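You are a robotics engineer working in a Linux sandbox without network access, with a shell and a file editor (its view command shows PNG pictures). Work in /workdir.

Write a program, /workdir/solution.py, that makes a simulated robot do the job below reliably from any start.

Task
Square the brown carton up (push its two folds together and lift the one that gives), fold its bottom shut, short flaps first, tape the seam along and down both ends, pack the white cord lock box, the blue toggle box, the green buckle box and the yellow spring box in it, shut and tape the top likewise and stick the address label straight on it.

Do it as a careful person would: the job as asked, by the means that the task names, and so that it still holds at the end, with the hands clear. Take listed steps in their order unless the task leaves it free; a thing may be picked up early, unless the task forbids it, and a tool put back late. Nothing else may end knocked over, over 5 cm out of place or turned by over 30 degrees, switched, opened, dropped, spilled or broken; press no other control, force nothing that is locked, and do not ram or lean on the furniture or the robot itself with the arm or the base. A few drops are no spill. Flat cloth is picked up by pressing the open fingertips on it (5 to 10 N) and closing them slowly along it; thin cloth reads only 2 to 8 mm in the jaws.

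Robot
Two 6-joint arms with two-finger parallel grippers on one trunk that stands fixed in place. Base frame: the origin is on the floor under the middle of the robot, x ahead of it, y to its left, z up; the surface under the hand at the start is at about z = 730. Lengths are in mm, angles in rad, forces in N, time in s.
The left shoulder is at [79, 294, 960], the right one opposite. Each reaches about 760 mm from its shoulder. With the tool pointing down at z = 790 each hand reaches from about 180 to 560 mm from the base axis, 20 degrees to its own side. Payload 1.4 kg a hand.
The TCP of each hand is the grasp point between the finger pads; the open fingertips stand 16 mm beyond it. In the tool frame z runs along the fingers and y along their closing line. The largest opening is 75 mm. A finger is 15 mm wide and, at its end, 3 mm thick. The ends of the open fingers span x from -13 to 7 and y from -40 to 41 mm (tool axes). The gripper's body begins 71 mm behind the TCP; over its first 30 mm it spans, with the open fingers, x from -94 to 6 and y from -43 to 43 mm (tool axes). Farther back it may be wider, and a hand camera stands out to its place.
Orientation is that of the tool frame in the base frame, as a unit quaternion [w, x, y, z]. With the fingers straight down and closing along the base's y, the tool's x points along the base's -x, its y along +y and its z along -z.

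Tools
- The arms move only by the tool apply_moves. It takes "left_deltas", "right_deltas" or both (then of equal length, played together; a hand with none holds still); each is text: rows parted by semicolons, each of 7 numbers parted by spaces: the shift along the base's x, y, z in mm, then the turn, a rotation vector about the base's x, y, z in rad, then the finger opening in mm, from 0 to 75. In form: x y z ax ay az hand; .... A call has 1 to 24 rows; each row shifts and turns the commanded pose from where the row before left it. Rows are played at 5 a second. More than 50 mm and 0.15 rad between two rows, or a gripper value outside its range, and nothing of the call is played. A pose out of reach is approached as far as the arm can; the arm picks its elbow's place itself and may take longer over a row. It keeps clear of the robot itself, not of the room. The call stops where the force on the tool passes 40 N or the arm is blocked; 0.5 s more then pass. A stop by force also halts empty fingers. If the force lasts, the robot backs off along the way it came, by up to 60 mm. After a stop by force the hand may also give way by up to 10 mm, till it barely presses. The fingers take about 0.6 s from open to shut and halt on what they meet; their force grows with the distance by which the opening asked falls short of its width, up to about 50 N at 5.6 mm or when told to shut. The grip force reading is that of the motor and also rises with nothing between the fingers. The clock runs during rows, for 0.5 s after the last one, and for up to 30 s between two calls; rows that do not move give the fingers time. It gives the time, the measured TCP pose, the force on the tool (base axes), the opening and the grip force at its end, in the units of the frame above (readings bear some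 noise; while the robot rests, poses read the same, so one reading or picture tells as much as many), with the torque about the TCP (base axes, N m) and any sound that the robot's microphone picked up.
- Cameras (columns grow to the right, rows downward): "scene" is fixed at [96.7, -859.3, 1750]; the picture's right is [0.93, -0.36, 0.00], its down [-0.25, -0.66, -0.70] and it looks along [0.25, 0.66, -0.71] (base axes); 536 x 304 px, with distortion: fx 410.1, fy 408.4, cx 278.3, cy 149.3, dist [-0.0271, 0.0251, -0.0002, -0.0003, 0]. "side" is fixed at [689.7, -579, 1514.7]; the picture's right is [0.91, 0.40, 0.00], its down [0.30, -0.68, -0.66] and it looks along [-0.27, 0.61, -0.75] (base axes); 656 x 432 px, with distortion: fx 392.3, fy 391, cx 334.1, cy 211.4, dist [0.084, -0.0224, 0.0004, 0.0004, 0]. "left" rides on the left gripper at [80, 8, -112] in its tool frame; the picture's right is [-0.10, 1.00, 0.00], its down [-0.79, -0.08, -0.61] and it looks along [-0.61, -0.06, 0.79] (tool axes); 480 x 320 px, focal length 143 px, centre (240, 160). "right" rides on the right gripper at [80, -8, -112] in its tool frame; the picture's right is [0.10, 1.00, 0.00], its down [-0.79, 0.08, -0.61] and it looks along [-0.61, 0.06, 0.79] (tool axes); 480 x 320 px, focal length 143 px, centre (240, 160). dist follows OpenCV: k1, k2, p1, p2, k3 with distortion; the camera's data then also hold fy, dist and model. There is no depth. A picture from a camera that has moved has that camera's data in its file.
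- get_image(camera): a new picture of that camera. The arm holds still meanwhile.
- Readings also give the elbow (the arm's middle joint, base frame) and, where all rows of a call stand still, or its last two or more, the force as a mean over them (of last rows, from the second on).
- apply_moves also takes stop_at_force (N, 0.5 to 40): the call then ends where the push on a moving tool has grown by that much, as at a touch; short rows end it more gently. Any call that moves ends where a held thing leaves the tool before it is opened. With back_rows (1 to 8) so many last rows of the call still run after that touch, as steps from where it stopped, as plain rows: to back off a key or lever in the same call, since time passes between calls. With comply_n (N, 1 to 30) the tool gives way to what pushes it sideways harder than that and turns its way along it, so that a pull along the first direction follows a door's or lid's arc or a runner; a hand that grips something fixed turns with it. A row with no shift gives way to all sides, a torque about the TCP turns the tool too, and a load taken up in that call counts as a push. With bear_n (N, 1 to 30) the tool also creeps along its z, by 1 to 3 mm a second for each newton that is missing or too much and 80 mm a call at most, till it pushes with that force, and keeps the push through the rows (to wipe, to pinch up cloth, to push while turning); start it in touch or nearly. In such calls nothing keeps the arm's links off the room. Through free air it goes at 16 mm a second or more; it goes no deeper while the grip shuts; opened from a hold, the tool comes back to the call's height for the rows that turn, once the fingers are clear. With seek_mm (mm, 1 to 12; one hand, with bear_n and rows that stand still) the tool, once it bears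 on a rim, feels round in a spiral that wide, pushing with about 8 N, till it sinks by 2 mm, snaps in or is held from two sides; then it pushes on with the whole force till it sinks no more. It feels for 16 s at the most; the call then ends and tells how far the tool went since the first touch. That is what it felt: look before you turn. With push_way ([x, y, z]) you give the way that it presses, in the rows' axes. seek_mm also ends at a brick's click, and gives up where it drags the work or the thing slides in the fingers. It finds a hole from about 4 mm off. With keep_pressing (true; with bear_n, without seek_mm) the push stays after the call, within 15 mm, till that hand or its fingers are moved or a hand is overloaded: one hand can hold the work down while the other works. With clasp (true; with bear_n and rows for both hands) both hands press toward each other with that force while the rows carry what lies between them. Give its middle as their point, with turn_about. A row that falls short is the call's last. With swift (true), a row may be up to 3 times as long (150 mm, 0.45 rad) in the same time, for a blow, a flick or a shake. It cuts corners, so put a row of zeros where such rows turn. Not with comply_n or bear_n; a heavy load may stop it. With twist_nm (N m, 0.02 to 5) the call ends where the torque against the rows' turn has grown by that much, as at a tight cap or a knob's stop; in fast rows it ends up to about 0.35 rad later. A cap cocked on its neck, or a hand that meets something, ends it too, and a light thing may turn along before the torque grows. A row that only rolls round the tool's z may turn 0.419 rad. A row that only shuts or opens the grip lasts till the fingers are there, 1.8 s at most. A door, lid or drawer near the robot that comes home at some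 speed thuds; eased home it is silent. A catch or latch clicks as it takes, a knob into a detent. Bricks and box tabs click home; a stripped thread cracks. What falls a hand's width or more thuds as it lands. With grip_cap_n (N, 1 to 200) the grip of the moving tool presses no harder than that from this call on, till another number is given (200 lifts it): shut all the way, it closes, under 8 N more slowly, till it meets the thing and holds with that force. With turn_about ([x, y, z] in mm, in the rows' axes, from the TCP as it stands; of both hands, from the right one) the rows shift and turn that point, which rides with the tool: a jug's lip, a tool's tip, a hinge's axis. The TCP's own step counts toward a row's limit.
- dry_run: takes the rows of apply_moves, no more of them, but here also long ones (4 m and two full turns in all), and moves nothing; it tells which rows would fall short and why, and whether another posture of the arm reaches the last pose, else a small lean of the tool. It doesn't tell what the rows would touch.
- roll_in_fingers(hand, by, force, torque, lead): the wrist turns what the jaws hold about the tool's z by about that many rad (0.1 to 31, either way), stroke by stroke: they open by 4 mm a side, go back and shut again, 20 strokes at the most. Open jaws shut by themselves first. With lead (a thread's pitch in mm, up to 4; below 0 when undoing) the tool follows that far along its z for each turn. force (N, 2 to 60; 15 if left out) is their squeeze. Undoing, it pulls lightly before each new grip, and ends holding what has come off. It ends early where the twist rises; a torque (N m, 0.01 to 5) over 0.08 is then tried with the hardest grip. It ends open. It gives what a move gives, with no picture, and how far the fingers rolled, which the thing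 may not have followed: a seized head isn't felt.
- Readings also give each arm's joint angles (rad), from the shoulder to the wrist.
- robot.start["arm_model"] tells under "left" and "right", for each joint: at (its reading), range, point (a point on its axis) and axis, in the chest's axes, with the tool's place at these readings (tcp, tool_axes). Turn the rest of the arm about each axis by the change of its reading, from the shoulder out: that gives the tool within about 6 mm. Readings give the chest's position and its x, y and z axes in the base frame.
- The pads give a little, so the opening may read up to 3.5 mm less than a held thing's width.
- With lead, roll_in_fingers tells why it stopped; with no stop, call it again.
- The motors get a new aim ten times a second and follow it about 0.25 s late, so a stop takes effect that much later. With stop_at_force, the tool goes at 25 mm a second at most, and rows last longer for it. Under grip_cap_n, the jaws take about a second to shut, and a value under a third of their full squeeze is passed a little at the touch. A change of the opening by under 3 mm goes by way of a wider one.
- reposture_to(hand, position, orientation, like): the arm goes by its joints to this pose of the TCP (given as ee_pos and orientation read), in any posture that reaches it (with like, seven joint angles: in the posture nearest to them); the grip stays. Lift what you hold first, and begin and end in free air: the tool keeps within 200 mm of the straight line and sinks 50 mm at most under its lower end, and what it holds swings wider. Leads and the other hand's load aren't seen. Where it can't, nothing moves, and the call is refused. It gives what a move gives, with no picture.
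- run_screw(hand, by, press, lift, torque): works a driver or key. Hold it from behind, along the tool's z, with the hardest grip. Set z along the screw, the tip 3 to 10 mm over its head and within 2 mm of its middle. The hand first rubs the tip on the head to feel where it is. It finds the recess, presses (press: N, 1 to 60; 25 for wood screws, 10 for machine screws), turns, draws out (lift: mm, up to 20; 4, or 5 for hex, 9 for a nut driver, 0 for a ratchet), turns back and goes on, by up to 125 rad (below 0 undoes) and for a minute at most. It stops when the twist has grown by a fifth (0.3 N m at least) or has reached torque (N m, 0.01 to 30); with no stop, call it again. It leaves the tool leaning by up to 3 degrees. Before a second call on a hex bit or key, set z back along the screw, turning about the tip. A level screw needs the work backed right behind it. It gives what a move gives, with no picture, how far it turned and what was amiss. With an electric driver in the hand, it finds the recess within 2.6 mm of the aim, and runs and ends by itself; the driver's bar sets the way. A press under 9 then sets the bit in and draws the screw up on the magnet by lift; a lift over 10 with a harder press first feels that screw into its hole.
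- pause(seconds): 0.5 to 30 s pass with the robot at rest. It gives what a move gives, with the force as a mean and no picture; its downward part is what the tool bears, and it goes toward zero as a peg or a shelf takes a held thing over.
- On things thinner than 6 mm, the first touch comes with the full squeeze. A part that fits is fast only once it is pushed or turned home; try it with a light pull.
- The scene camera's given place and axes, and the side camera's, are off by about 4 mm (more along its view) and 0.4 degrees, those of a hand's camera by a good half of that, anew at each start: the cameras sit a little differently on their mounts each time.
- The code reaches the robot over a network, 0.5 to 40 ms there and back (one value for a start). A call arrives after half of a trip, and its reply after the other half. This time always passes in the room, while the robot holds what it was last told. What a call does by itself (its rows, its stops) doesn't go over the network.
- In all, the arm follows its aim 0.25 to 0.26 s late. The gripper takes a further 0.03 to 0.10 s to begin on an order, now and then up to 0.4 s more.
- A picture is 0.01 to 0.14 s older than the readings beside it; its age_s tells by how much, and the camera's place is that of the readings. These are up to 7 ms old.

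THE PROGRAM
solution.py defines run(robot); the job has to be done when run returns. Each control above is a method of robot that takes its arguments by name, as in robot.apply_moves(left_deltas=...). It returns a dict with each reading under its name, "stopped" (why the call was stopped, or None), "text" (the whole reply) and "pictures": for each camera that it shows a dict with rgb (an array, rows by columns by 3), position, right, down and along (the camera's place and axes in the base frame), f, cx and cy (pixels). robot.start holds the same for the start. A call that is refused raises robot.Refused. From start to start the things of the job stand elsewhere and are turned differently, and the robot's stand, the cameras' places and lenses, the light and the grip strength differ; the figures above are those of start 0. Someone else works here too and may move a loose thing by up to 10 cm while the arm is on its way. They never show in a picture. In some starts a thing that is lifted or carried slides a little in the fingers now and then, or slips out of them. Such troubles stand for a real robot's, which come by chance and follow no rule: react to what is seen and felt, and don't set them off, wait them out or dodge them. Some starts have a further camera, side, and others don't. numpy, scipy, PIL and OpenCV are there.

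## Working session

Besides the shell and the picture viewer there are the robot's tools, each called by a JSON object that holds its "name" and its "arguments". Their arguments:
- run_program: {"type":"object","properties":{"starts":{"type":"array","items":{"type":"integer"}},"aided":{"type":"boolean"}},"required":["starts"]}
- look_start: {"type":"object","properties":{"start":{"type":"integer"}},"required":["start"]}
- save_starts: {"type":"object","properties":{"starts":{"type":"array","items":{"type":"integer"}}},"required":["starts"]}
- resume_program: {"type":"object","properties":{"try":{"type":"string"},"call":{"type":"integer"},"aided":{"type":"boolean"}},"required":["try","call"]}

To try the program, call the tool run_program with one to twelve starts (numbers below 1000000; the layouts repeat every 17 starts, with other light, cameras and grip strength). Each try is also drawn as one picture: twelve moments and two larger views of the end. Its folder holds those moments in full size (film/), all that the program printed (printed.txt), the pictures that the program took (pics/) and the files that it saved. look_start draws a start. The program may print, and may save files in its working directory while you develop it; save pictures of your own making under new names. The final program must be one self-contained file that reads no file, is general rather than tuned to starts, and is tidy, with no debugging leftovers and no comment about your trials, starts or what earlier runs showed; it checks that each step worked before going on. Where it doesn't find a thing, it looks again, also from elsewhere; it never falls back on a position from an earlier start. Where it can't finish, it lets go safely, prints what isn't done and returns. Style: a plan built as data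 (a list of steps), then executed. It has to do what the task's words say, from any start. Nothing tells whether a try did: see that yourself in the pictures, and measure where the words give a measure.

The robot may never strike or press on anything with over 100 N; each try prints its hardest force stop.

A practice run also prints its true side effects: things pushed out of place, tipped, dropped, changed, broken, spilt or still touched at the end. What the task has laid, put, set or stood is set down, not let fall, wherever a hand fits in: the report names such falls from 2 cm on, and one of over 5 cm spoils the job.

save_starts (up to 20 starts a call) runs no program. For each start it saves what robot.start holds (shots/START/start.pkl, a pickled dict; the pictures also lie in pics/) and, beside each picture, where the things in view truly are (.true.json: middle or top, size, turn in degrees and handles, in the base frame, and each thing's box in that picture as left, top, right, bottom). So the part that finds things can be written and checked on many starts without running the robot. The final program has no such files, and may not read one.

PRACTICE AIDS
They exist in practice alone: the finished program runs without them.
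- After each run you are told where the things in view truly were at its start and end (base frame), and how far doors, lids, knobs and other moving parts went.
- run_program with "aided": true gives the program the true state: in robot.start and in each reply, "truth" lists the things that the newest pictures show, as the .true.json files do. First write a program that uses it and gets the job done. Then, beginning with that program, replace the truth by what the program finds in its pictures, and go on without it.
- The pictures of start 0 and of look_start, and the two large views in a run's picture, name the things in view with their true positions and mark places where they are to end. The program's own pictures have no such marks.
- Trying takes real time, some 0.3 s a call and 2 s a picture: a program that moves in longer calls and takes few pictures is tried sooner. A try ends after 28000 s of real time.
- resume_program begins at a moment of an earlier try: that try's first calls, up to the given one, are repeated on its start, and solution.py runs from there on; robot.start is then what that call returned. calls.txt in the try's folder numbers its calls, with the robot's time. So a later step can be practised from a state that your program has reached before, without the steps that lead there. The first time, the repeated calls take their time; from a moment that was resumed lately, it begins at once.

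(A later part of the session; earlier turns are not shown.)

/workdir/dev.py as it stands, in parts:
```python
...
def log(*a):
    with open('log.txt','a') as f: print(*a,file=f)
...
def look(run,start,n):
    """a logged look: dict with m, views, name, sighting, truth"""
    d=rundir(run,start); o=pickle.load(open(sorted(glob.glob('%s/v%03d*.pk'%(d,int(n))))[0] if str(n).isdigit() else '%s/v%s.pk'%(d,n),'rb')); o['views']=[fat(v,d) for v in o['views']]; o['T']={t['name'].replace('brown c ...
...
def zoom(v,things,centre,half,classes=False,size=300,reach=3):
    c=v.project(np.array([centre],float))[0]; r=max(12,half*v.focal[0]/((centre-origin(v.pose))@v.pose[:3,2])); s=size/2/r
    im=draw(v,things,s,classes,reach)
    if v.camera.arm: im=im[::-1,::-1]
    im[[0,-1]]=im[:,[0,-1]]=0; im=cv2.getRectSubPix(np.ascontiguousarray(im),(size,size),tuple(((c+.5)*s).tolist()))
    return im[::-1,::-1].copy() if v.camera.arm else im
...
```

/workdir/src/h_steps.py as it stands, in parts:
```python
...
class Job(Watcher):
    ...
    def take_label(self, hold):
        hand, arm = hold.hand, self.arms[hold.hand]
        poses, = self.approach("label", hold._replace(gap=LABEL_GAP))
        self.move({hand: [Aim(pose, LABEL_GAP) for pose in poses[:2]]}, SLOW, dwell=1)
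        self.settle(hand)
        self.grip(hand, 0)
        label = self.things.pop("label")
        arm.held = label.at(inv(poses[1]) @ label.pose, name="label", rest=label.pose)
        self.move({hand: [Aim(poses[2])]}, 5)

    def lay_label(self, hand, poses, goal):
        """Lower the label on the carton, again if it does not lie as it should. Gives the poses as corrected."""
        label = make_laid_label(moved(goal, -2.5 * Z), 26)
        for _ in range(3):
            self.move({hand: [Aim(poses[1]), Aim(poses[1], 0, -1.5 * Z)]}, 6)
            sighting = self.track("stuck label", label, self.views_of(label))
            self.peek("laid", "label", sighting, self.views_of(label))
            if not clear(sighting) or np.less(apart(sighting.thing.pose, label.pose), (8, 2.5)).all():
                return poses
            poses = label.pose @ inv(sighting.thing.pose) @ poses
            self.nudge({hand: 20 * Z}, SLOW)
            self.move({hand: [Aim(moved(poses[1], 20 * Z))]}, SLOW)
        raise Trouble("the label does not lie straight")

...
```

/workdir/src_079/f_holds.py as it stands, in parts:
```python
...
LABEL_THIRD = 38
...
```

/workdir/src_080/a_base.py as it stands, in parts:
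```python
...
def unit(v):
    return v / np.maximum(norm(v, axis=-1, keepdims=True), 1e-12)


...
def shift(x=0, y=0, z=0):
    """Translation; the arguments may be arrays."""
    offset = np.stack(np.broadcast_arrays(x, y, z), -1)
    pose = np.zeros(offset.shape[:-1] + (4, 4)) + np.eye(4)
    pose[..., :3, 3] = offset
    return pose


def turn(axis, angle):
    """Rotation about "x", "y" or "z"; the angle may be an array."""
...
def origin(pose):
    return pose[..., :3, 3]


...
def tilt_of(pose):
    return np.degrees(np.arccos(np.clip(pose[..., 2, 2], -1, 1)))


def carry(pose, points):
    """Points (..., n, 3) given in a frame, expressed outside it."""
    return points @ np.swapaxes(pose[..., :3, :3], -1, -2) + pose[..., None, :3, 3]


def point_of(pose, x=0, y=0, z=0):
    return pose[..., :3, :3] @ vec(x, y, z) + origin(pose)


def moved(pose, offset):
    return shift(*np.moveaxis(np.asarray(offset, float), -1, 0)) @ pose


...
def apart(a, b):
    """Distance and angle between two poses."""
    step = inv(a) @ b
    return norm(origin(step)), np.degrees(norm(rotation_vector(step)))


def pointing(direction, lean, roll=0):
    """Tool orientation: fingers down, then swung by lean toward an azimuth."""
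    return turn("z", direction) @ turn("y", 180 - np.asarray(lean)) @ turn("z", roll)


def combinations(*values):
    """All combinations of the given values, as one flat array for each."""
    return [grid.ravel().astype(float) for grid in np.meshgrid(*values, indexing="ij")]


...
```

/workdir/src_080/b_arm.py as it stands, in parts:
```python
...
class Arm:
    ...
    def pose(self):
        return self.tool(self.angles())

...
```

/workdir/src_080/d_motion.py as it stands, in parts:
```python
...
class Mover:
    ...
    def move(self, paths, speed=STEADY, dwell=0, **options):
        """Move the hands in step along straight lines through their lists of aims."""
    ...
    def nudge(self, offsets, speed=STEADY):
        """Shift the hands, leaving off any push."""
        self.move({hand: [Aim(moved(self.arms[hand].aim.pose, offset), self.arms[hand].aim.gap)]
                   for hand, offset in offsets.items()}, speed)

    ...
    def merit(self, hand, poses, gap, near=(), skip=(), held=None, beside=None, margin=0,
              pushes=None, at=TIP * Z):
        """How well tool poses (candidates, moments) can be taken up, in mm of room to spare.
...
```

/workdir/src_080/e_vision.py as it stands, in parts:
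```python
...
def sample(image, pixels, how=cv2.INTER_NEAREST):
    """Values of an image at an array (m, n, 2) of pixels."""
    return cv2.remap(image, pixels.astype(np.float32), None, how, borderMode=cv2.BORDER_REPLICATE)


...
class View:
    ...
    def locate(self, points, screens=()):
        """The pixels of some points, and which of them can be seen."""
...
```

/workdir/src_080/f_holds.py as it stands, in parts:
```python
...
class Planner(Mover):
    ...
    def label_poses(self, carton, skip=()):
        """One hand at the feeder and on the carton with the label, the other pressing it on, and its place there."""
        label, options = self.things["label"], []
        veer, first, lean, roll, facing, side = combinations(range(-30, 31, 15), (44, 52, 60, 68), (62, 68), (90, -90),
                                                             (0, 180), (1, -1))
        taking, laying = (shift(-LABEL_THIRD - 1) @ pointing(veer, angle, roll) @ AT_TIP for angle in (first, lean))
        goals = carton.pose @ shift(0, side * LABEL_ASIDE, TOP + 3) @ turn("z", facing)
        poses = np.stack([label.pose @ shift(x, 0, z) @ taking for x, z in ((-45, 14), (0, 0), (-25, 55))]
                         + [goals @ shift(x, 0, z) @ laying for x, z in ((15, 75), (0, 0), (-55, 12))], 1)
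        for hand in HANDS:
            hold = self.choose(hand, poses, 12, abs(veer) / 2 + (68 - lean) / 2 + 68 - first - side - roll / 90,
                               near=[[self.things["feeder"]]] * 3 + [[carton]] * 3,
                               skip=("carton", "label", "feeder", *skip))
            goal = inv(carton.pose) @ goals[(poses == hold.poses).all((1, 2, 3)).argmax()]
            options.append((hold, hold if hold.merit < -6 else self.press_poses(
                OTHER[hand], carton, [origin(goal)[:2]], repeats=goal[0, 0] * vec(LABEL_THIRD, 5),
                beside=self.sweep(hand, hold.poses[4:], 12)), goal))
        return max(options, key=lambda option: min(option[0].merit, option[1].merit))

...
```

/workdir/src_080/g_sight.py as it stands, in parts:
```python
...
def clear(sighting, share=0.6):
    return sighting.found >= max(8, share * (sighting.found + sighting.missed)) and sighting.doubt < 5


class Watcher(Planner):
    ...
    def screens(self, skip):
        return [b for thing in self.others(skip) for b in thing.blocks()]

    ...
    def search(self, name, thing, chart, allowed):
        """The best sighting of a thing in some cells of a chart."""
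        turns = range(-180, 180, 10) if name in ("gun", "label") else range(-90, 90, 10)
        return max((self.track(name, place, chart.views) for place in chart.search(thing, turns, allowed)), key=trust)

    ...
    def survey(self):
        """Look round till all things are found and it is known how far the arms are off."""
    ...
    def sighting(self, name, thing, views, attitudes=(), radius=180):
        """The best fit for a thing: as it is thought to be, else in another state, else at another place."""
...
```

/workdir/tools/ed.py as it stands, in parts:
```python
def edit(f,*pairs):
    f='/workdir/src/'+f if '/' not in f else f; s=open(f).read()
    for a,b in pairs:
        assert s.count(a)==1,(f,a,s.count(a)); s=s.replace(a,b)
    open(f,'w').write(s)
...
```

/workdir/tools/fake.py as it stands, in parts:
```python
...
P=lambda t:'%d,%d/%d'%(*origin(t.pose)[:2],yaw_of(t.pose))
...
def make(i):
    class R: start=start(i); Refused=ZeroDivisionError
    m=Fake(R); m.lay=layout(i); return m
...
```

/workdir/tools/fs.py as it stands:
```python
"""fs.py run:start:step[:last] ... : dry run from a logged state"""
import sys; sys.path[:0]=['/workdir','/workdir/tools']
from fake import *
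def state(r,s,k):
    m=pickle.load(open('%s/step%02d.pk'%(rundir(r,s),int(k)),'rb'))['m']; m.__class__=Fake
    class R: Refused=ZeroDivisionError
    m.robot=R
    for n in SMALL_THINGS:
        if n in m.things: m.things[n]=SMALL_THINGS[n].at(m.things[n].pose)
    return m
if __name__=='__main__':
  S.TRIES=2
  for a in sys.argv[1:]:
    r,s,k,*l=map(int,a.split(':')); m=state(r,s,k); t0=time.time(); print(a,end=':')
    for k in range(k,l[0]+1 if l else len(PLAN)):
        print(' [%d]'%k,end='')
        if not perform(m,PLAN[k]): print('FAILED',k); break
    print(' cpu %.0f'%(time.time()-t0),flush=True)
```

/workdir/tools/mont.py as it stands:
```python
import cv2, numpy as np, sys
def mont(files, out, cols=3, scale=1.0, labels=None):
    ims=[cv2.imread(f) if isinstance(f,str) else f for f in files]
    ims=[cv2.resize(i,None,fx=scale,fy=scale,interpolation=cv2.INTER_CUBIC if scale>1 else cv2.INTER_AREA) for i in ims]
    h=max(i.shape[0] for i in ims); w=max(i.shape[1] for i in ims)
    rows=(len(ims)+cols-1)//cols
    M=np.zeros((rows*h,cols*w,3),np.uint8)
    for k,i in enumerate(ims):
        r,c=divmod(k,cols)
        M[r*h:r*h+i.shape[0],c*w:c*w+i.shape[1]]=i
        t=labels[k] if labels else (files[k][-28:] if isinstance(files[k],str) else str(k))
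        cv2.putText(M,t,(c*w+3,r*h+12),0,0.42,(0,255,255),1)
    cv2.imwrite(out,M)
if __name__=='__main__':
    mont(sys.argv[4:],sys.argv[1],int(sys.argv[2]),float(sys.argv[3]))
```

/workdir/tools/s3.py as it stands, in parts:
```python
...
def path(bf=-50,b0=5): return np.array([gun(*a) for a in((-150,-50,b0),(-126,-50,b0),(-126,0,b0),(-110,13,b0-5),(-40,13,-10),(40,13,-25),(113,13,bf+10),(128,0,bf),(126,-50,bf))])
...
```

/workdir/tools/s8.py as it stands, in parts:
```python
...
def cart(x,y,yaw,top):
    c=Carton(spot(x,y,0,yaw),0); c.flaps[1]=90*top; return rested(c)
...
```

```bash
cd /workdir && cat src/d_motion.py
```

```text
# ---------------------------------------------------------------------------
# Moving the arms
# ---------------------------------------------------------------------------

FAST, STEADY, SLOW = 38, 16, 8              # mm a row
ROOM = 22                                   # clearance on the way
LEVERS = vec(400, 400, 350, 260, 220, 160)  # mm a radian, to weigh the joints


class Mover:
    """The robot together with what it knows of the things around it."""

    def __init__(self, robot):
        self.robot, self.things = robot, {}
        self.arms = {hand: Arm(hand) for hand in HANDS}
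        self.ignored = ()                   # things that planning takes as cleared away
        self.unknown = []                   # cuboids in which things may stand that are not yet found
        self.slipped = None                 # the hand from which a thing has just slipped
        self.whim = 0                       # how far choices of poses may stray from the best
        self.random = np.random.default_rng(0)
        self.note(robot.start)
        for hand in HANDS:
            self.restart(hand)

    def note(self, reply):
        self.reply = {key: value for key, value in reply.items() if key != "pictures"}
        for hand, arm in self.arms.items():
            arm.reading = np.delete(np.array(reply[hand + "_joint angles"], float), 2)

    def opening(self, hand):
        return float(self.reply[hand + "_finger_gap"])

    def read_pose(self, hand):
        pose = shift(*self.reply[hand + "_ee_pos"])
        pose[:3, :3] = Rotation.from_quat(np.roll(self.reply[hand + "_orientation"], -1)).as_matrix()
        return pose

    def restart(self, hand):
        """Go on from where the arm has come to rest."""
        arm = self.arms[hand]
        arm.command, arm.sure, arm.lead = self.read_pose(hand), False, np.zeros(6)
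        arm.aim = Aim(None, arm.aim.gap)
        arm.aim = Aim(arm.pose(), arm.aim.gap)

    def anchor(self, hand):
        """Make the robot's commanded pose equal to the one kept here."""
        arm = self.arms[hand]
        quaternion = np.roll(Rotation.from_matrix(arm.command[:3, :3]).as_quat(), 1)
        try:
            self.note(self.robot.reposture_to(hand=hand, position=origin(arm.command).tolist(),
                                              orientation=quaternion.tolist(),
                                              like=list(self.reply[hand + "_joint angles"])))
            arm.sure = not self.reply["stopped"]
        except self.robot.Refused:
            arm.sure = False

    def wait(self, seconds):
        self.note(self.robot.pause(seconds=seconds))

    def rows_to(self, orders):
        """The rows that take the hands to their orders, each with one text for each hand."""
        changes = []
        for hand, order in orders.items():
            before, self.arms[hand].command = self.arms[hand].command, order.pose
            changes.append(np.r_[origin(order.pose - before), rotation_vector(order.pose @ inv(before)), order.gap])
        parts = int(max(max(norm(c[:3]) / 49, norm(c[3:6]) / 0.148) for c in changes)) + 1
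        return [[" ".join(f"{v:.6f}" for v in (*c[:6] / parts, c[6])) for c in changes]] * parts

    def send(self, orders, **options):
        """Play lists of orders, one list for each hand that moves."""
        steps, rows = [dict(zip(orders, step)) for step in zip(*orders.values())], []
        for step in steps:
            rows += self.rows_to(step)
            if len(rows) > 20 or step is steps[-1]:
                if not all(np.allclose(order.pose, order.rest) for order in step.values()):
                    rows += self.rows_to({hand: order._replace(pose=order.rest) for hand, order in step.items()})
                self.play(dict(zip(orders, zip(*rows))), options)
                rows = []

    def play(self, rows, options):
        """One call. A hand that pushes on nothing may end a little short."""
        self.note(self.robot.apply_moves(**{hand + "_deltas": "; ".join(rows[hand]) for hand in rows}, **options))
        trouble = self.reply["stopped"] and Trouble(f"the arm stopped ({self.reply['stopped']})")
        for hand in rows:
            arm = self.arms[hand]
            if f"({hand} hand): the held thing left" in self.reply["text"]:
                self.slipped = hand
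            if "out of reach" in self.reply["text"]:
                if arm.aim.force.any() or apart(arm.command, self.read_pose(hand))[0] > 25:
                    trouble = trouble or NoWay(f"the {hand} arm falls short")
                arm.command, arm.sure = self.read_pose(hand), False
        if trouble:
            for hand in rows:
                self.restart(hand)
            raise trouble

    def move(self, paths, speed=STEADY, dwell=0, **options):
        """Move the hands in step along straight lines through their lists of aims."""
        orders = {hand: [] for hand in paths}
        for k in range(max(map(len, paths.values()))):
            goals = {hand: self.bearable(hand, aims[min(k, len(aims) - 1)]) for hand, aims in paths.items()}
            rows = max(self.rows_needed(hand, goal, speed) for hand, goal in goals.items())
            for hand, goal in goals.items():
                arm = self.arms[hand]
                start, before = arm.aim, arm.settings(arm.aim)[0]
                for share in np.arange(1, rows + 1) / rows:
                    aim = Aim(blend(start.pose, goal.pose, share), goal.gap,
                              (1 - share) * start.force + share * goal.force, goal.at if goal.force.any() else start.at)
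                    reading = arm.settings(aim)[0]
                    arm.lead, before = np.clip(arm.lead + 2 * (reading - before), -DRAG, DRAG), reading
                    orders[hand].append(arm.order(aim))
                arm.aim = goal
        self.send({hand: rows + rows[-1:] * dwell for hand, rows in orders.items()}, **options)

    def bearable(self, hand, aim):
        """The aim, with no harder a push than the empty hand can give."""
        arm = self.arms[hand]
        return aim if arm.held else aim._replace(force=aim.force * min(arm.strength(aim), 1))

    def rows_needed(self, hand, goal, speed):
        start = self.arms[hand].aim
        distance, angle = apart(start.pose, goal.pose)
        return int(max(distance / speed, angle / (2 + speed / 7), norm(goal.force - start.force) / 2.5)) + 1

    def lag(self, hand):
        """From the working point of a hand to where it is meant to be."""
        arm = self.arms[hand]
        return point_of(arm.aim.pose, *arm.aim.at) - point_of(arm.pose(), *arm.aim.at)

    def settle(self, hand, tolerance=1.0):
        """Trim away what friction has left of the way to the aim. Only in free air."""
        arm = self.arms[hand]
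        wanted = arm.settings(arm.aim)[0]
        for _ in range(3):
            if norm(self.lag(hand)) < tolerance:
                return
            miss = wanted - arm.reading
            back = (miss * arm.lead < 0) & (abs(miss) * LEVERS > tolerance / 2)
            arm.lead = np.where(back, 0.7 * DRAG * np.sign(miss), arm.lead + miss)
            self.send({hand: [arm.order(arm.aim)] * 2})

    def steer(self, hand, aims, trim=np.zeros(3)):
        """Move a hand that bears on a surface, and keep it on its course. Gives the last trim."""
        for aim in aims:
            self.move({hand: [aim._replace(pose=moved(aim.pose, trim))]}, 6, dwell=1)
            miss, normal = self.lag(hand) - trim, unit(aim.force)
            if norm(miss) > 25:
                raise Trouble(f"the {hand} hand has left its course")
            trim = trim + 0.7 * (miss - normal * (miss @ normal))
            self.peek("steer")
        return trim

    def grip(self, hand, gap, **options):
        self.move({hand: [self.arms[hand].aim._replace(gap=gap)]}, dwell=4, **options)

    def nudge(self, offsets, speed=STEADY):
        """Shift the hands, leaving off any push."""
        self.move({hand: [Aim(moved(self.arms[hand].aim.pose, offset), self.arms[hand].aim.gap)]
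                   for hand, offset in offsets.items()}, speed)

    # -- Keeping clear -------------------------------------------------------

    def obstacles(self, skip=()):
        return ROBOT_BODY + self.unknown + [b for name, thing in self.things.items()
                                            if name not in skip + self.ignored for b in thing.blocks()]

    def standing_balls(self, hand):
        arm = self.arms[hand]
        return arm.balls(arm.angles(), self.opening(hand), arm.held)

    def route(self, hand, start, goal, gap):
        """Joint angles from start to goal that keep clear of everything (a lazy road map)."""
        arm, blocks, other = self.arms[hand], self.obstacles(), self.standing_balls(OTHER[hand])

        def room(q):
            balls = arm.balls(q, gap, arm.held)
            to_other = norm(balls[..., None, :3] - other[:, :3], axis=-1) - other[:, 3]
            return balls[..., :3], np.minimum(block_distance(balls[..., :3], blocks),
                                              to_other.min(-1)) - balls[..., 3]

        ends = [room(start), room(goal)]

        def free(q):
            centres, clearance = room(q)
            need = ROOM
            for end_centres, end_clearance in ends:
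                need = np.minimum(need, end_clearance - 2 + 0.12 * norm(centres - end_centres, axis=-1))
            return (clearance >= need).all(-1) & (abs(arm.solve(arm.tool(q))[0] - q) < 0.01).all(-1)

        def line(a, b):
            return np.linspace(a, b, int(norm((b - a) * LEVERS) / 15) + 2)

        if free(line(start, goal)).all():
            return [start, goal]
        for count in (120, 400):
            nodes = self.stepping_stones(hand, start, goal, count)
            nodes = np.vstack([start, goal, nodes[free(nodes)]])
            cost = norm((nodes[:, None] - nodes) * LEVERS, axis=-1)
            cost = cost * (1 + cost / 1000) + 30
            proven = set()
            for _ in range(2 * count):
                before = csgraph.dijkstra(cost, indices=1, return_predecessors=True)[1]
                if before[0] < 0:
                    break
                path = [0]
                while path[-1] != 1:
                    path.append(before[path[-1]])
                for a, b in zip(path, path[1:]):
                    if (a, b) in proven or free(line(nodes[a], nodes[b])).all():
                        proven.add((a, b))
                    else:
                        cost[a, b] = cost[b, a] = 0
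                if proven.issuperset(zip(path, path[1:])):
                    return list(nodes[path])
        raise NoWay(f"no free way for the {hand} arm")

    def stepping_stones(self, hand, start, goal, count):
        """Postures near the two ends and above the way between them."""
        arm = self.arms[hand]
        share = np.clip(self.random.uniform(-0.5, 1.5, (count, 1)), 0, 1)
        size = self.random.uniform(0.1, 1, (count, 1))
        q = start + share * (goal - start) + 0.35 * size ** 2 * self.random.normal(size=(count, 6))
        poses = arm.tool(q) @ shift(z=-self.random.uniform(0, 80, count) * size[:, 0])
        offsets = size * (self.random.normal(size=(count, 3)) * 90 * size + 200 * Z)
        q, spare = arm.solve(moved(poses, offsets))
        return np.clip(q, JOINT_LOW + 0.1, JOINT_HIGH - 0.1)[(spare > -0.6) & (q[:, 2] > 0.7)]

    def travel(self, hand, pose, gap=None):
        """Bring a hand to a pose in free air, round whatever is in the way."""
        arm = self.arms[hand]
        gap = arm.aim.gap if gap is None else gap
        goal, spare = arm.solve(pose)
        if spare < 0:
            raise NoWay(f"the {hand} arm does not reach")
        narrow = min(gap, arm.aim.gap)
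        corners = self.route(hand, arm.solve(arm.aim.pose)[0], goal, self.opening(hand) if arm.held else narrow)
        stride = 22 if arm.held else 34
        path = [corners[0]] * 2 * (narrow < arm.aim.gap)
        for a, b in zip(corners, corners[1:]):
            path += list(np.linspace(a, b, int(norm((b - a) * LEVERS) / stride) + 2)[1:])
        self.move({hand: [Aim(p, narrow) for p in arm.tool(np.array(path))] + [Aim(pose, gap)]}, 50,
                  dwell=2 * (narrow < gap))
        if not arm.sure:
            self.anchor(hand)

    def merit(self, hand, poses, gap, near=(), skip=(), held=None, beside=None, margin=0,
              pushes=None, at=TIP * Z):
        """How well tool poses (candidates, moments) can be taken up, in mm of room to spare.

        near: for each moment, the things that the fingertips work on; the rest of the hand
        only has to miss those, by the margin. beside: balls of the other arm. pushes: for each
        moment, the force to exert at a point of the tool. Above 0 a candidate will do.
        """
        arm = self.arms[hand].holding(held)
        q, spare = arm.solve(poses)
        score = np.minimum(120 * (spare.min(-1) - 0.04), 30)
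        fit = (score > 0) & (abs(np.diff(q, axis=1)) < 2).all((1, 2))
        score[~fit] -= 100
        if not fit.any():
            return score
        balls = arm.balls(q[fit], gap, held)[..., 1:, :]
        room = (block_distance(balls[..., :3], self.obstacles(skip)) - balls[..., 3]).min((1, 2)) - 4
        if beside is not None:
            room = np.minimum(room, ball_distance(balls, beside).min(-1) - 2)
        body = balls[..., :BODY_BALLS - 1, :]
        for k, things in enumerate(near):
            blocks = [b for thing in things for b in thing.blocks()]
            gaps = block_distance(body[:, k, :, :3], blocks) - body[:, k, :, 3]
            room = np.minimum(room, np.interp(gaps.min(-1) - margin, (-12, -2, 6), (-80, 19, 30)))
        score[fit] = np.minimum(score[fit], room)
        fit = score > -20
        if pushes is not None and fit.any():
            score[fit] = np.minimum(score[fit], pushing_merit(arm, Aim(poses[fit], gap, pushes, at), beside))
        return score


def pushing_merit(arm, aims, beside):
    """Whether an arm is strong enough, and the robot will accept the commands that lie beyond its poses."""
    balls = arm.balls(arm.settings(aims)[1], aims.gap)[..., len(LINK_BALLS[1]):, :]
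    room = (block_distance(balls[..., :3], ROBOT_BODY) - balls[..., 3]).min((1, 2))
    if beside is not None:
        room = np.minimum(room, ball_distance(balls, beside).min(-1) - 12)
    return np.minimum(np.interp(arm.strength(aims).min(-1), (0, 0.45, 1, 1.3), (-15, 0, 19, 30)),
                      np.interp(room, (-40, 0, 12), (-30, 8, 30)))
```

```bash
cd /workdir && cat > /tmp/a.py <<'E'
import sys; sys.path[:0]=['/workdir','/workdir/tools']
from fs import *
def test(m,tag):
    label=m.things['label']
    veer,first,roll=combinations(range(-60,61,15),(28,36,44,52,60,68),(90,-90))
    taking=shift(-LABEL_THIRD-1)@pointing(veer,first,roll)@AT_TIP
    poses=np.stack([label.pose@shift(x,0,z)@taking for x,z in ((-45,14),(0,0),(-25,55))],1)
    out=[]
    for hand in HANDS:
        me=m.merit(hand,poses,12,near=[[m.things['feeder']]]*3,skip=('carton','label','feeder','gun')+BOXES)
        if me.max()>0:
            out.append(hand[0]+' '+' '.join('%d:[%s]'%(f,' '.join('%d%s'%(v,'+-'[int(r<0)]) for v,r in zip(veer[(first==f)&(me>8)],roll[(first==f)&(me>8)]))) if ((first==f)&(me>8)).sum()<5 else '%d:%dx'%(f,((first==f)&(me>8)).sum()) for f in (28,36,44,52,60,68)))
    print(tag,P(label),*out)
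test(state(80,26,24),'80:26')
for i in range(17):
    m=make(i); m.survey(); test(m,i)
E
OMP_NUM_THREADS=1 python /tmp/a.py
```

```text
80:26 686,-301/178
0 643,-317/-15 r 28:10x 36:10x 44:10x 52:11x 60:11x 68:12x
1 699,-258/0 r 28:5x 36:7x 44:8x 52:9x 60:11x 68:11x
2 707,202/39 l 28:[] 36:[-60+ -60- -45+ -45-] 44:5x 52:7x 60:7x 68:6x
3 637,-315/36 r 28:8x 36:8x 44:9x 52:9x 60:9x 68:8x
4 650,-359/0 r 28:8x 36:9x 44:11x 52:12x 60:12x 68:11x
5 798,-244/-26 r 28:[] 36:[] 44:[] 52:[15+ 30+ 30- 45-] 60:6x 68:8x
6 626,-277/-13 r 28:10x 36:10x 44:10x 52:11x 60:12x 68:11x
7 602,-335/35 r 28:9x 36:9x 44:9x 52:9x 60:9x 68:9x
8 543,-272/-19 l 28:[] 36:[] 44:[] 52:[-45+] 60:5x 68:8x r 28:12x 36:12x 44:11x 52:11x 60:11x 68:7x
9 682,-300/-1 r 28:6x 36:8x 44:9x 52:9x 60:9x 68:11x
10 689,-239/-16 r 28:[15+ 15- 30+ 30-] 36:7x 44:9x 52:9x 60:10x 68:10x
11 632,-164/-21 l 28:[] 36:[] 44:[] 52:[-30+ -15+ -15- 0-] 60:6x 68:7x r 28:7x 36:7x 44:8x 52:10x 60:10x 68:9x
12 541,-305/0 l 28:[] 36:[] 44:[] 52:[] 60:[] 68:[] r 28:12x 36:12x 44:12x 52:12x 60:12x 68:6x
13 618,-326/-20 r 28:10x 36:10x 44:10x 52:11x 60:12x 68:11x
14 745,-164/-25 r 28:[] 36:[] 44:5x 52:7x 60:8x 68:7x
15 303,-485/-58 r 28:5x 36:[-60- -45-] 44:[-60-] 52:[-60-] 60:[-60-] 68:[]
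16 710,-310/17 r 28:[-30+ -15+ -15- 0-] 36:7x 44:8x 52:10x 60:10x 68:10x
```

```bash
cd /workdir && cat > /tmp/e.py <<'E'
import sys; sys.path[:0]=['/workdir/tools']
from ed import *
edit('g_sight.py',('''if name in ("gun", "label") else range(-90, 90, 10)''','''if name == "gun" else range(-90, 90, 10)'''))
edit('h_steps.py',('''        arm.held = label.at(inv(poses[1]) @ label.pose, name="label", rest=label.pose)
''','''        drooping = label.pose @ shift(-LABEL_THIRD) @ turn("y", tilt_of(poses[1]) - 72) @ shift(LABEL_THIRD)
        arm.held = label.at(inv(poses[1]) @ drooping, name="label", rest=drooping)
'''),
('''            if not clear(sighting) or np.less(apart(sighting.thing.pose, label.pose), (8, 2.5)).all():
                return poses
            poses = label.pose @ inv(sighting.thing.pose) @ poses
            self.nudge({hand: 20 * Z}, SLOW)
            self.move({hand: [Aim(moved(poses[1], 20 * Z))]}, SLOW)
''','''            if clear(sighting) and np.greater(apart(sighting.thing.pose, label.pose), (8, 2.5)).any():
                poses = label.pose @ inv(sighting.thing.pose) @ poses
            elif sighting.missed < 2 * sighting.found + 6:
                return poses
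            self.move({hand: [Aim(moved(self.arms[hand].aim.pose, 20 * Z)), Aim(poses[0])]}, SLOW)
'''))
edit('f_holds.py',('((15, 75), (0, 0), (-55, 12))','((20, 85), (0, 0), (-55, 12))'))
E
python /tmp/e.py; for a in "17 270 410" "18 815 1035" "22 905 980"; do set -- $a; echo "-- $1"; tools/lh 80 $1 $2 $3 "confirm|see |put" ; done
```

```text
-- 17
#291 held right 59/12 lrs 521,-245/47 err [0 0 1] -62.9 tilt 90
#297 steer L[-2 5 -6][0 0 26] R[1 -2 -1][2 -5 -3]
#298 steer L[-2 5 -6][-1 2 27] R[0 -3 -4][2 -5 -6]
#299 steer L[-2 5 -6][0 3 26] R[0 -3 -5][2 -4 -6]
#304 steer L[-1 4 -5][-1 1 26] R[-1 2 1][0 0 0]
#305 steer L[-1 4 -5][-1 1 26] R[0 4 0][0 0 3]
#306 steer L[-2 5 -6][-1 1 26] R[4 -4 1][0 0 3]
#307 steer L[-2 5 -6][0 2 25] R[5 -7 1][1 1 2]
#307 tacked L[-2 5 -6][0 2 25] R[5 -7 1][1 1 2]
#310 steer L[1 0 1][0 0 1] R[3 -5 1][0 -1 3]
#311 steer L[0 0 0][1 0 0] R[4 -2 1][-1 -1 2]
#312 steer L[0 0 0][1 1 1] R[6 -2 1][1 -1 1]
 !! 313 heard: snap
#313 cut L[0 0 0][1 0 0] R[1 5 6][0 -1 0]
#324 tape [nan nan 1 3 3 3 3 3 3 3]
#328 tape [0 1 6 5 5 5 5 6 6 6]
#332 tape [0 1 6 6 5 5 5 6 6 6]
#332 TROUBLE tape the bottom from one end: not yet as it should be
#364 held right 57/15 lrs 518,-245/50 err [0 1 1] -64.0 tilt 90
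#367 steer L[-7 15 -5][-2 4 29] R[2 -2 3][3 -5 -4]
#368 steer L[-7 15 -5][-2 3 28] R[-2 -3 -3][3 -4 -5]
#369 steer L[-7 15 -5][-2 3 28] R[-2 -4 -4][2 -5 -5]
#374 steer L[-7 15 -5][-2 3 27] R[0 -1 0][-1 0 1]
#375 steer L[-7 15 -5][-2 3 28] R[-1 0 0][0 -1 2]
#376 steer L[-7 15 -6][-2 3 28] R[3 -4 0][2 -1 3]
#377 steer L[-7 15 -6][-2 3 28] R[4 -7 1][2 0 3]
#377 tacked L[-7 15 -6][-2 3 28] R[4 -7 1][2 0 3]
#380 steer L[2 1 1][0 0 1] R[3 -4 2][0 -1 2]
#381 steer L[2 1 1][1 0 1] R[4 -3 1][-1 -2 3]
#382 steer L[2 1 1][1 0 1] R[4 -2 1][-1 -1 1]
 !! 383 heard: snap
#383 cut L[2 0 0][0 1 0] R[-5 2 -1][0 1 -2]
#393 tape [nan nan nan 3 5 2 2 2 2 2]
#397 tape [0 1 5 3 5 5 5 6 6 6]
#401 tape [0 1 6 5 5 5 5 6 6 6]
#401 TROUBLE tape the bottom from one end: not yet as it should be
-- 18
#843 held right 62/4 lrs 563,-154/91 err [1 -2 -1] -25.2 tilt 90
#849 steer L[-12 -5 -6][-2 -1 26] R[3 -3 -2][3 -4 -5]
 !! 850 heard: snap, rip
#850 steer L[-12 -5 -6][-3 1 25] R[2 -4 -4][2 -4 -5]
#851 steer L[-12 -5 -6][-2 0 26] R[2 -4 -5][2 -4 -6]
#856 steer L[-12 -5 -7][-4 -2 25] R[-2 2 0][0 1 0]
#857 steer L[-13 -5 -7][-3 -1 24] R[-1 2 0][-1 -1 3]
#858 steer L[-13 -5 -7][-4 -1 25] R[6 -3 0][2 -1 2]
#859 steer L[-13 -5 -7][-4 -2 25] R[5 -4 0][1 -1 3]
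#859 tacked L[-13 -5 -7][-4 -2 25] R[5 -4 0][1 -1 3]
#862 steer L[-3 -3 0][0 0 0] R[6 -7 -1][0 -1 2]
#863 steer L[-3 -3 0][0 0 0] R[9 -3 0][0 -1 2]
#864 steer L[-3 -3 0][1 0 0] R[8 -3 0][0 -1 2]
 !! 865 heard: snap
#865 cut L[-3 -3 -1][0 0 -1] R[3 3 5][-1 -1 1]
#875 tape [0 2 6 6 6 6 6 6 6 6]
#879 tape [1 2 6 6 6 6 6 6 6 6]
#883 tape [1 2 6 6 6 6 6 6 6 7]
#883 TROUBLE tape the top from one end: not yet as it should be
#916 held right 61/4 lrs 565,-153/101 err [1 -1 -1] -18.6 tilt 90
#922 steer L[-22 10 -8][-5 1 29] R[2 -2 -5][2 -4 -5]
#923 steer L[-22 10 -8][-5 1 29] R[3 -3 -4][4 -4 -5]
#924 steer L[-22 10 -8][-4 1 29] R[3 -2 -5][2 -4 -5]
#929 steer L[-21 9 -8][-4 1 27] R[2 -1 -1][0 1 0]
#930 steer L[-22 10 -8][-4 1 28] R[4 0 -1][0 0 3]
#931 steer L[-22 10 -8][-6 1 29] R[6 -2 0][1 0 2]
#932 steer L[-22 10 -8][-4 0 28] R[8 -3 0][2 1 2]
#932 tacked L[-22 10 -8][-4 0 28] R[8 -3 0][2 1 2]
 !! 934 left hand out of reach, approached as far as the arm can: row 18 (row 18: the arm would meet the robot's body; short by 8.0 mm and 0.035 rad)
#936 steer L[6 -5 2][-1 -1 0] R[8 -6 0][1 0 2]
#937 steer L[6 -5 2][0 0 0] R[11 -3 0][0 -1 2]
#938 steer L[6 -5 2][1 0 1] R[9 -2 0][1 -1 3]
 !! 939 heard: snap
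#939 cut L[6 -5 2][1 0 -1] R[6 3 6][0 0 -1]
#949 tape [nan 2 6 6 6 6 6 6 6 6]
#953 tape [1 2 6 6 6 6 6 6 6 6]
#957 tape [1 2 6 6 6 6 6 6 6 6]
#957 TROUBLE tape the top from one end: not yet as it should be
#990 held right 59/4 lrs 563,-155/95 err [2 -1 -1] -15.6 tilt 90
#996 steer L[-18 13 -9][-5 1 28] R[4 -2 -2][4 -5 -3]
 !! 997 heard: snap, rip
#997 steer L[-18 13 -9][-4 3 29] R[2 -3 -6][3 -6 -6]
#998 steer L[-18 13 -9][-5 2 29] R[3 -3 -6][2 -5 -6]
#1003 steer L[-17 13 -8][-3 2 28] R[0 2 -1][0 -1 0]
#1004 steer L[-17 13 -8][-4 2 28] R[2 2 -1][-1 0 2]
#1005 steer L[-17 13 -8][-4 1 28] R[8 -3 0][2 0 2]
#1006 steer L[-17 13 -8][-4 2 28] R[7 -1 0][2 0 1]
#1006 tacked L[-17 13 -8][-4 2 28] R[7 -1 0][2 0 1]
#1009 steer L[-3 0 1][0 -1 1] R[8 -5 -1][0 0 3]
#1010 steer L[-3 0 1][0 0 0] R[10 -3 0][-1 -2 2]
#1011 steer L[-3 0 0][1 -1 1] R[9 -2 -1][1 -1 3]
 !! 1012 heard: snap
#1012 cut L[-3 1 0][1 0 1] R[6 5 5][-1 -1 0]
#1022 tape [nan 2 6 6 6 6 6 6 6 6]
#1026 tape [1 2 6 6 6 6 6 6 6 6]
#1030 tape [1 2 6 6 6 6 6 6 6 6]
#1030 TROUBLE tape the top from one end: not yet as it should be
END step 21 troubles #1030 sim 1819
-- 22
#940 held right 68/5 lrs 612,-209/83 err [2 -5 -1] -29.2 tilt 91
#946 steer L[-9 7 2][-1 3 25] R[2 1 -1][6 -4 -2]
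 !! 947 heard: snap, rip
#947 steer L[-9 7 2][-1 4 25] R[2 0 -1][4 -4 -5]
#948 steer L[-9 7 2][-1 4 26] R[1 0 -2][3 -3 -4]
#950 steer L[-9 7 2][-1 3 26] R[0 1 1][0 0 1]
#951 steer L[-9 7 2][-1 4 24] R[1 2 0][0 -1 3]
#952 steer L[-9 7 2][-2 3 26] R[7 -3 1][1 -1 2]
#953 steer L[-9 8 1][-2 3 25] R[10 -5 1][1 0 2]
#953 tacked L[-9 8 1][-2 3 25] R[10 -5 1][1 0 2]
#956 steer L[0 -6 -3][0 -1 0] R[9 -4 1][1 -1 3]
#957 steer L[0 -5 -3][2 0 0] R[10 -3 1][0 0 1]
#958 steer L[0 -5 -3][1 0 0] R[10 -3 2][2 0 1]
 !! 959 heard: snap
#959 cut L[0 -5 -3][1 0 0] R[4 5 7][1 1 0]
#969 tape [0 2 7 6 6 6 6 6 6 6]
#973 tape [1 2 7 6 6 6 6 7 6 6]
#977 tape [1 2 7 6 6 6 6 7 7 7]
#977 TROUBLE tape the top from the other end: not yet as it should be
```

```bash
cd /workdir && cat > tools/tv.py <<'E'
"""tv.py run:start:n ... : the last hand view of a tape check, zoomed on the right end wall"""
import sys; sys.path[:0]=['/workdir','/workdir/tools']
from dev import *
from mont import mont
ims=[];L=[]
for a in sys.argv[1:]:
    r,s,n=a.split(':'); o=look(r,s,n+'cart'); c=o['m'].things['carton']; p=point_of(c.pose,-END,0,10)
    v=max(o['views'],key=lambda v:v.locate(p[None])[1][0]*v.focal[0]*(-c.pose[:3,0]@unit(origin(v.pose)-p))/norm(origin(v.pose)-p))
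    ims.append(zoom(v,[],p,95,0,300)); L.append('%s %s'%(s,v.file)); print(a,o['sighting'][:3].round(2).tolist())
mont(ims,'/workdir/v/m.png',4,1.0,L)
E
grep -h " tape \[" runs/080_start*/log.txt | awk '{print $1,$4,$5,$6}' | tr '\n' ';' | cut -c1-1500; echo; grep " tape \[" runs/080_start17/log.txt | tail -7|cut -c1-40; python tools/tv.py 80:17:332 80:17:401 80:18:883 80:22:977
```

```text
#324 [nan nan 1.;#328 [-0. 1. 6.;#332 [-0. 1. 6.;#393 [nan nan nan;#397 [-0. 1. 5.;#401 [-0. 1. 6.;#466 [nan nan nan;#470 [ 2. 6.;#474 [2. 6. 6.;#558 [nan nan 2.;#562 [3. 4. 6.;#997 [nan nan 6.;#1001 [3. 3. 6.;#1099 [nan nan 4.;#1105 [5. 5. 4.;#306 [nan nan 7.;#391 [nan nan 6.;#875 [-0. 2. 6.;#879 [1. 2. 6.;#883 [1. 2. 6.;#949 [nan 2. 6.;#953 [1. 2. 6.;#957 [1. 2. 6.;#1022 [nan 2. 6.;#1026 [1. 2. 6.;#1030 [1. 2. 6.;#272 [2. 4. 6.;#359 [2. 4. 6.;#752 [0. 3. 6.;#756 [2. 3. 6.;#859 [1. 3. 6.;#326 [3. 4. 6.;#458 [2. 2. 7.;#875 [2. 3. 6.;#969 [-0. 2. 7.;#973 [1. 2. 7.;#977 [1. 2. 7.;#1040 [-0. 2. 6.;#1044 [1. 2. 6.;#1048 [1. 2. 6.;#270 [5. 6. 6.;#353 [5. 5. 6.;#837 [4. 5. 6.;#935 [4. 4. 6.;#272 [4. 5. 6.;#355 [4. 5. 6.;#679 [2. 4. 6.;#799 [3. 4. 6.;#265 [3. 4. 6.;#351 [3. 4. 6.;#652 [2. 4. 6.;#750 [3. 4. 6.;#272 [5. 6. 6.;#357 [5. 6. 6.;#741 [3. 4. 7.;#839 [3. 4. 6.;#267 [nan nan 6.;#271 [3. 3. 6.;#357 [nan nan 6.;#363 [4. 4. 6.;#757 [nan nan 6.;#761 [3. 3. 6.;#861 [nan nan 6.;#865 [2. 2. 6.;#271 [nan nan 6.;#357 [nan nan 7.;#993 [nan nan 7.;#997 [nan nan 7.;#1001 [nan 2. 7.;#1101 [nan nan 6.;#1107 [3. 4. 6.;

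#474 853s tape [2. 6. 6. 5. 5. 6. 5. 6. 
#558 1004s tape [nan nan  2.  3.  2.  2.
#562 1009s tape [3. 4. 6. 5. 5. 5. 6. 6.
#997 1721s tape [nan nan  6.  5.  5.  5.
#1001 1725s tape [3. 3. 6. 5. 5. 5. 5. 5
#1099 1886s tape [nan nan  4.  4.  5.  5
#1105 1898s tape [5. 5. 4. 5. 5. 5. 5. 5
80:17:332 [-0.02, 0.15, 0.57]
80:17:401 [-0.02, 0.13, 0.59]
80:18:883 [0.07, 0.23, 0.65]
80:22:977 [0.1, 0.23, 0.65]
```

View /workdir/v/m.png

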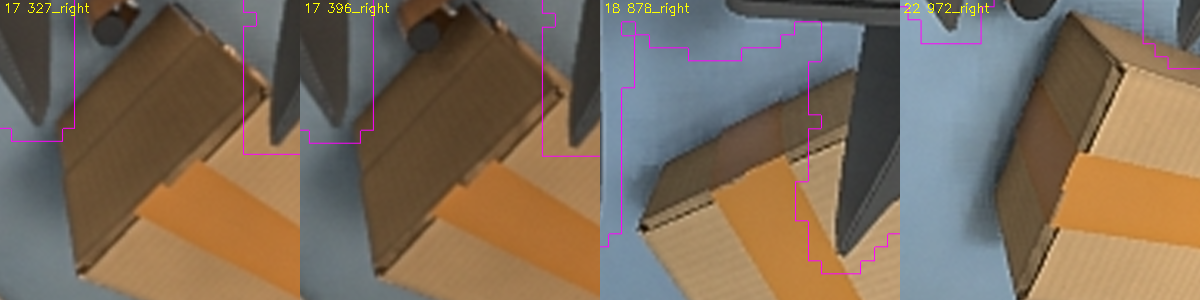

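```bash
cd /workdir && cat > /tmp/a.py <<'E'
import sys; sys.path[:0]=['/workdir','/workdir/tools']
from dev import *
rows=[];done=set()
for f in sorted(glob.glob('/workdir/runs/0[78][90]_start*/v*cart.pk')):
    r,s=f.split('/')[3].split('_start'); o=look(r,s,os.path.basename(f)[1:-3]); m=o['m']; c=m.things['carton']
    track=np.array([(-END,0,TOP-d) for d in (36,28,18)]); pts=carry(c.pose,track+vec(-12,12,-45,45)[:,None,None]*Y)
    for v in o['views']:
        if (r,s,v.file) in done: continue
        done.add((r,s,v.file))
        px,seen=v.locate(pts.reshape(-1,3),m.screens(('carton',))); fr=-unit(origin(v.pose)-pts[0,1])@c.pose[:3,0]
        if seen.all() and fr>.25:
            rgb=np.log(sample(v.rgb,px.reshape(4,-1,2),cv2.INTER_LINEAR)+4.); w=vec(.5,.5,-.5,-.5)
            rows.append((r[1:],s,v.file[:5],fr,w@(rgb[...,0]-rgb[...,2]),w@(rgb[...,0]-rgb[...,1])))
rows.sort(key=lambda x:x[5][1])
for x in rows[:30]+rows[30::8]: print(*x[:3],'%.2f'%x[3],(100*x[4]).round().astype(int),(100*x[5]).round().astype(int))
E
OMP_NUM_THREADS=1 python /tmp/a.py; grep -E "^#(28[5-9]|29[0-9]|36[0-9]|43[0-9]|44[0-4]) |!! (29[0-9]|30[0-4]|36[5-9]|37[0-4]|43[5-9]|44[0-6]) " runs/080_start17/log.txt | cut -c1-130 | sed -E 's/ +/ /g'
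```

```text
80 17 396_r 0.57 [ 0 -2  3] [ 0 -2  2]
80 17 327_r 0.57 [ 1 -2 -2] [ 0  1 -1]
80 22 1040_ 0.27 [-4 -4  7] [4 5 9]
80 22 969_s 0.27 [-3 -2  8] [5 5 9]
80 18 875_s 0.25 [-6 -2 13] [ 4  5 10]
79 11 919_s 0.28 [ 2  1 10] [ 6  7 10]
80 17 469_r 0.56 [ 0 16 52] [ 1  7 19]
80 18 882_r 0.36 [ 7  7 11] [ 9  8 10]
80 18 878_r 0.36 [ 4  5 10] [ 8  8 10]
80 20 756_s 0.39 [ 2  4 16] [ 8  8 11]
80 18 956_r 0.36 [ 8  7 12] [10  9 10]
80 18 952_r 0.36 [ 7  7 11] [ 8  9 10]
80 20 859_s 0.40 [10 15 28] [ 8  9 12]
80 22 976_r 0.44 [10 10 13] [10  9 10]
80 22 972_r 0.44 [12 10 12] [12  9 10]
80 20 752_s 0.39 [ 6  4 20] [11 10 13]
80 22 1043_ 0.45 [12 10 13] [10 10 11]
79 11 923_r 0.47 [18 17 20] [12 11 12]
80 22 458_s 0.41 [22 20 21] [13 11 12]
79 11 270_s 0.33 [19 16 14] [11 11 11]
80 22 1047_ 0.45 [13 12 14] [11 11 11]
80 20 272_s 0.42 [15 16 28] [10 11 13]
79 11 928_r 0.47 [16 19 20] [11 11 13]
80 22 875_s 0.45 [22 25 21] [14 12 11]
79 16 892_r 0.43 [20 17 21] [12 12 14]
80 20 755_r 0.53 [18 21 21] [13 12 14]
80 26 652_s 0.45 [20 24 33] [13 12 14]
79 16 897_r 0.43 [21 19 22] [14 13 15]
79 16 1014_ 0.43 [15 17 19] [13 13 12]
79 16 821_r 0.43 [21 21 22] [12 13 13]
79 16 1143_ 0.42 [19 19 20] [12 13 14]
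80 29 839_s 0.45 [29 28 40] [15 14 16]
79 16 726_r 0.54 [28 31 31] [15 15 14]
80 26 351_s 0.49 [33 33 37] [16 16 16]
80 25 355_s 0.47 [36 37 43] [16 17 18]
80 29 357_s 0.59 [48 46 50] [18 18 18]
#286 537s confirm carton 143/1 d1.1 ls 429,-59/117 sk3 [90. 52. 90. 53.] err [1. 4. 0.] -0.1 sk3 fl[100. 53. 99. 53.]
#291 543s held right 59/12 d2.1 lrs 521,-245/47 err [-0. 0. 1.] -62.9 tilt 90
#297 552s steer L[-2. 5. -6.][ 0. 0. 26.] R[ 1. -2. -1.][ 2. -5. -3.]
#298 554s steer L[-2. 5. -6.][-1. 2. 27.] R[ 0. -3. -4.][ 2. -5. -6.]
#299 556s steer L[-2. 5. -6.][-0. 3. 26.] R[-0. -3. -5.][ 2. -4. -6.]
#364 665s held right 57/15 d2.0 lrs 518,-245/50 err [0. 1. 1.] -64.0 tilt 90
#367 671s steer L[-7. 15. -5.][-2. 4. 29.] R[ 2. -2. 3.][ 3. -5. -4.]
#368 673s steer L[-7. 15. -5.][-2. 3. 28.] R[-2. -3. -3.][ 3. -4. -5.]
#369 674s steer L[-7. 15. -5.][-2. 3. 28.] R[-2. -4. -4.][ 2. -5. -5.]
#433 780s held right 58/14 d2.0 lrs 522,-250/50 err [ 0. -0. 1.] -58.5 tilt 90
#439 788s steer L[-8. 13. -6.][-2. 3. 27.] R[ 0. -3. -0.][ 3. -4. -4.]
#440 790s steer L[-8. 13. -6.][-3. 3. 28.] R[-2. -5. -3.][ 2. -5. -6.]
 !! 441 heard: rip
#441 792s steer L[-8. 13. -6.][-1. 2. 29.] R[-1. -3. -5.][ 1. -5. -6.]
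```

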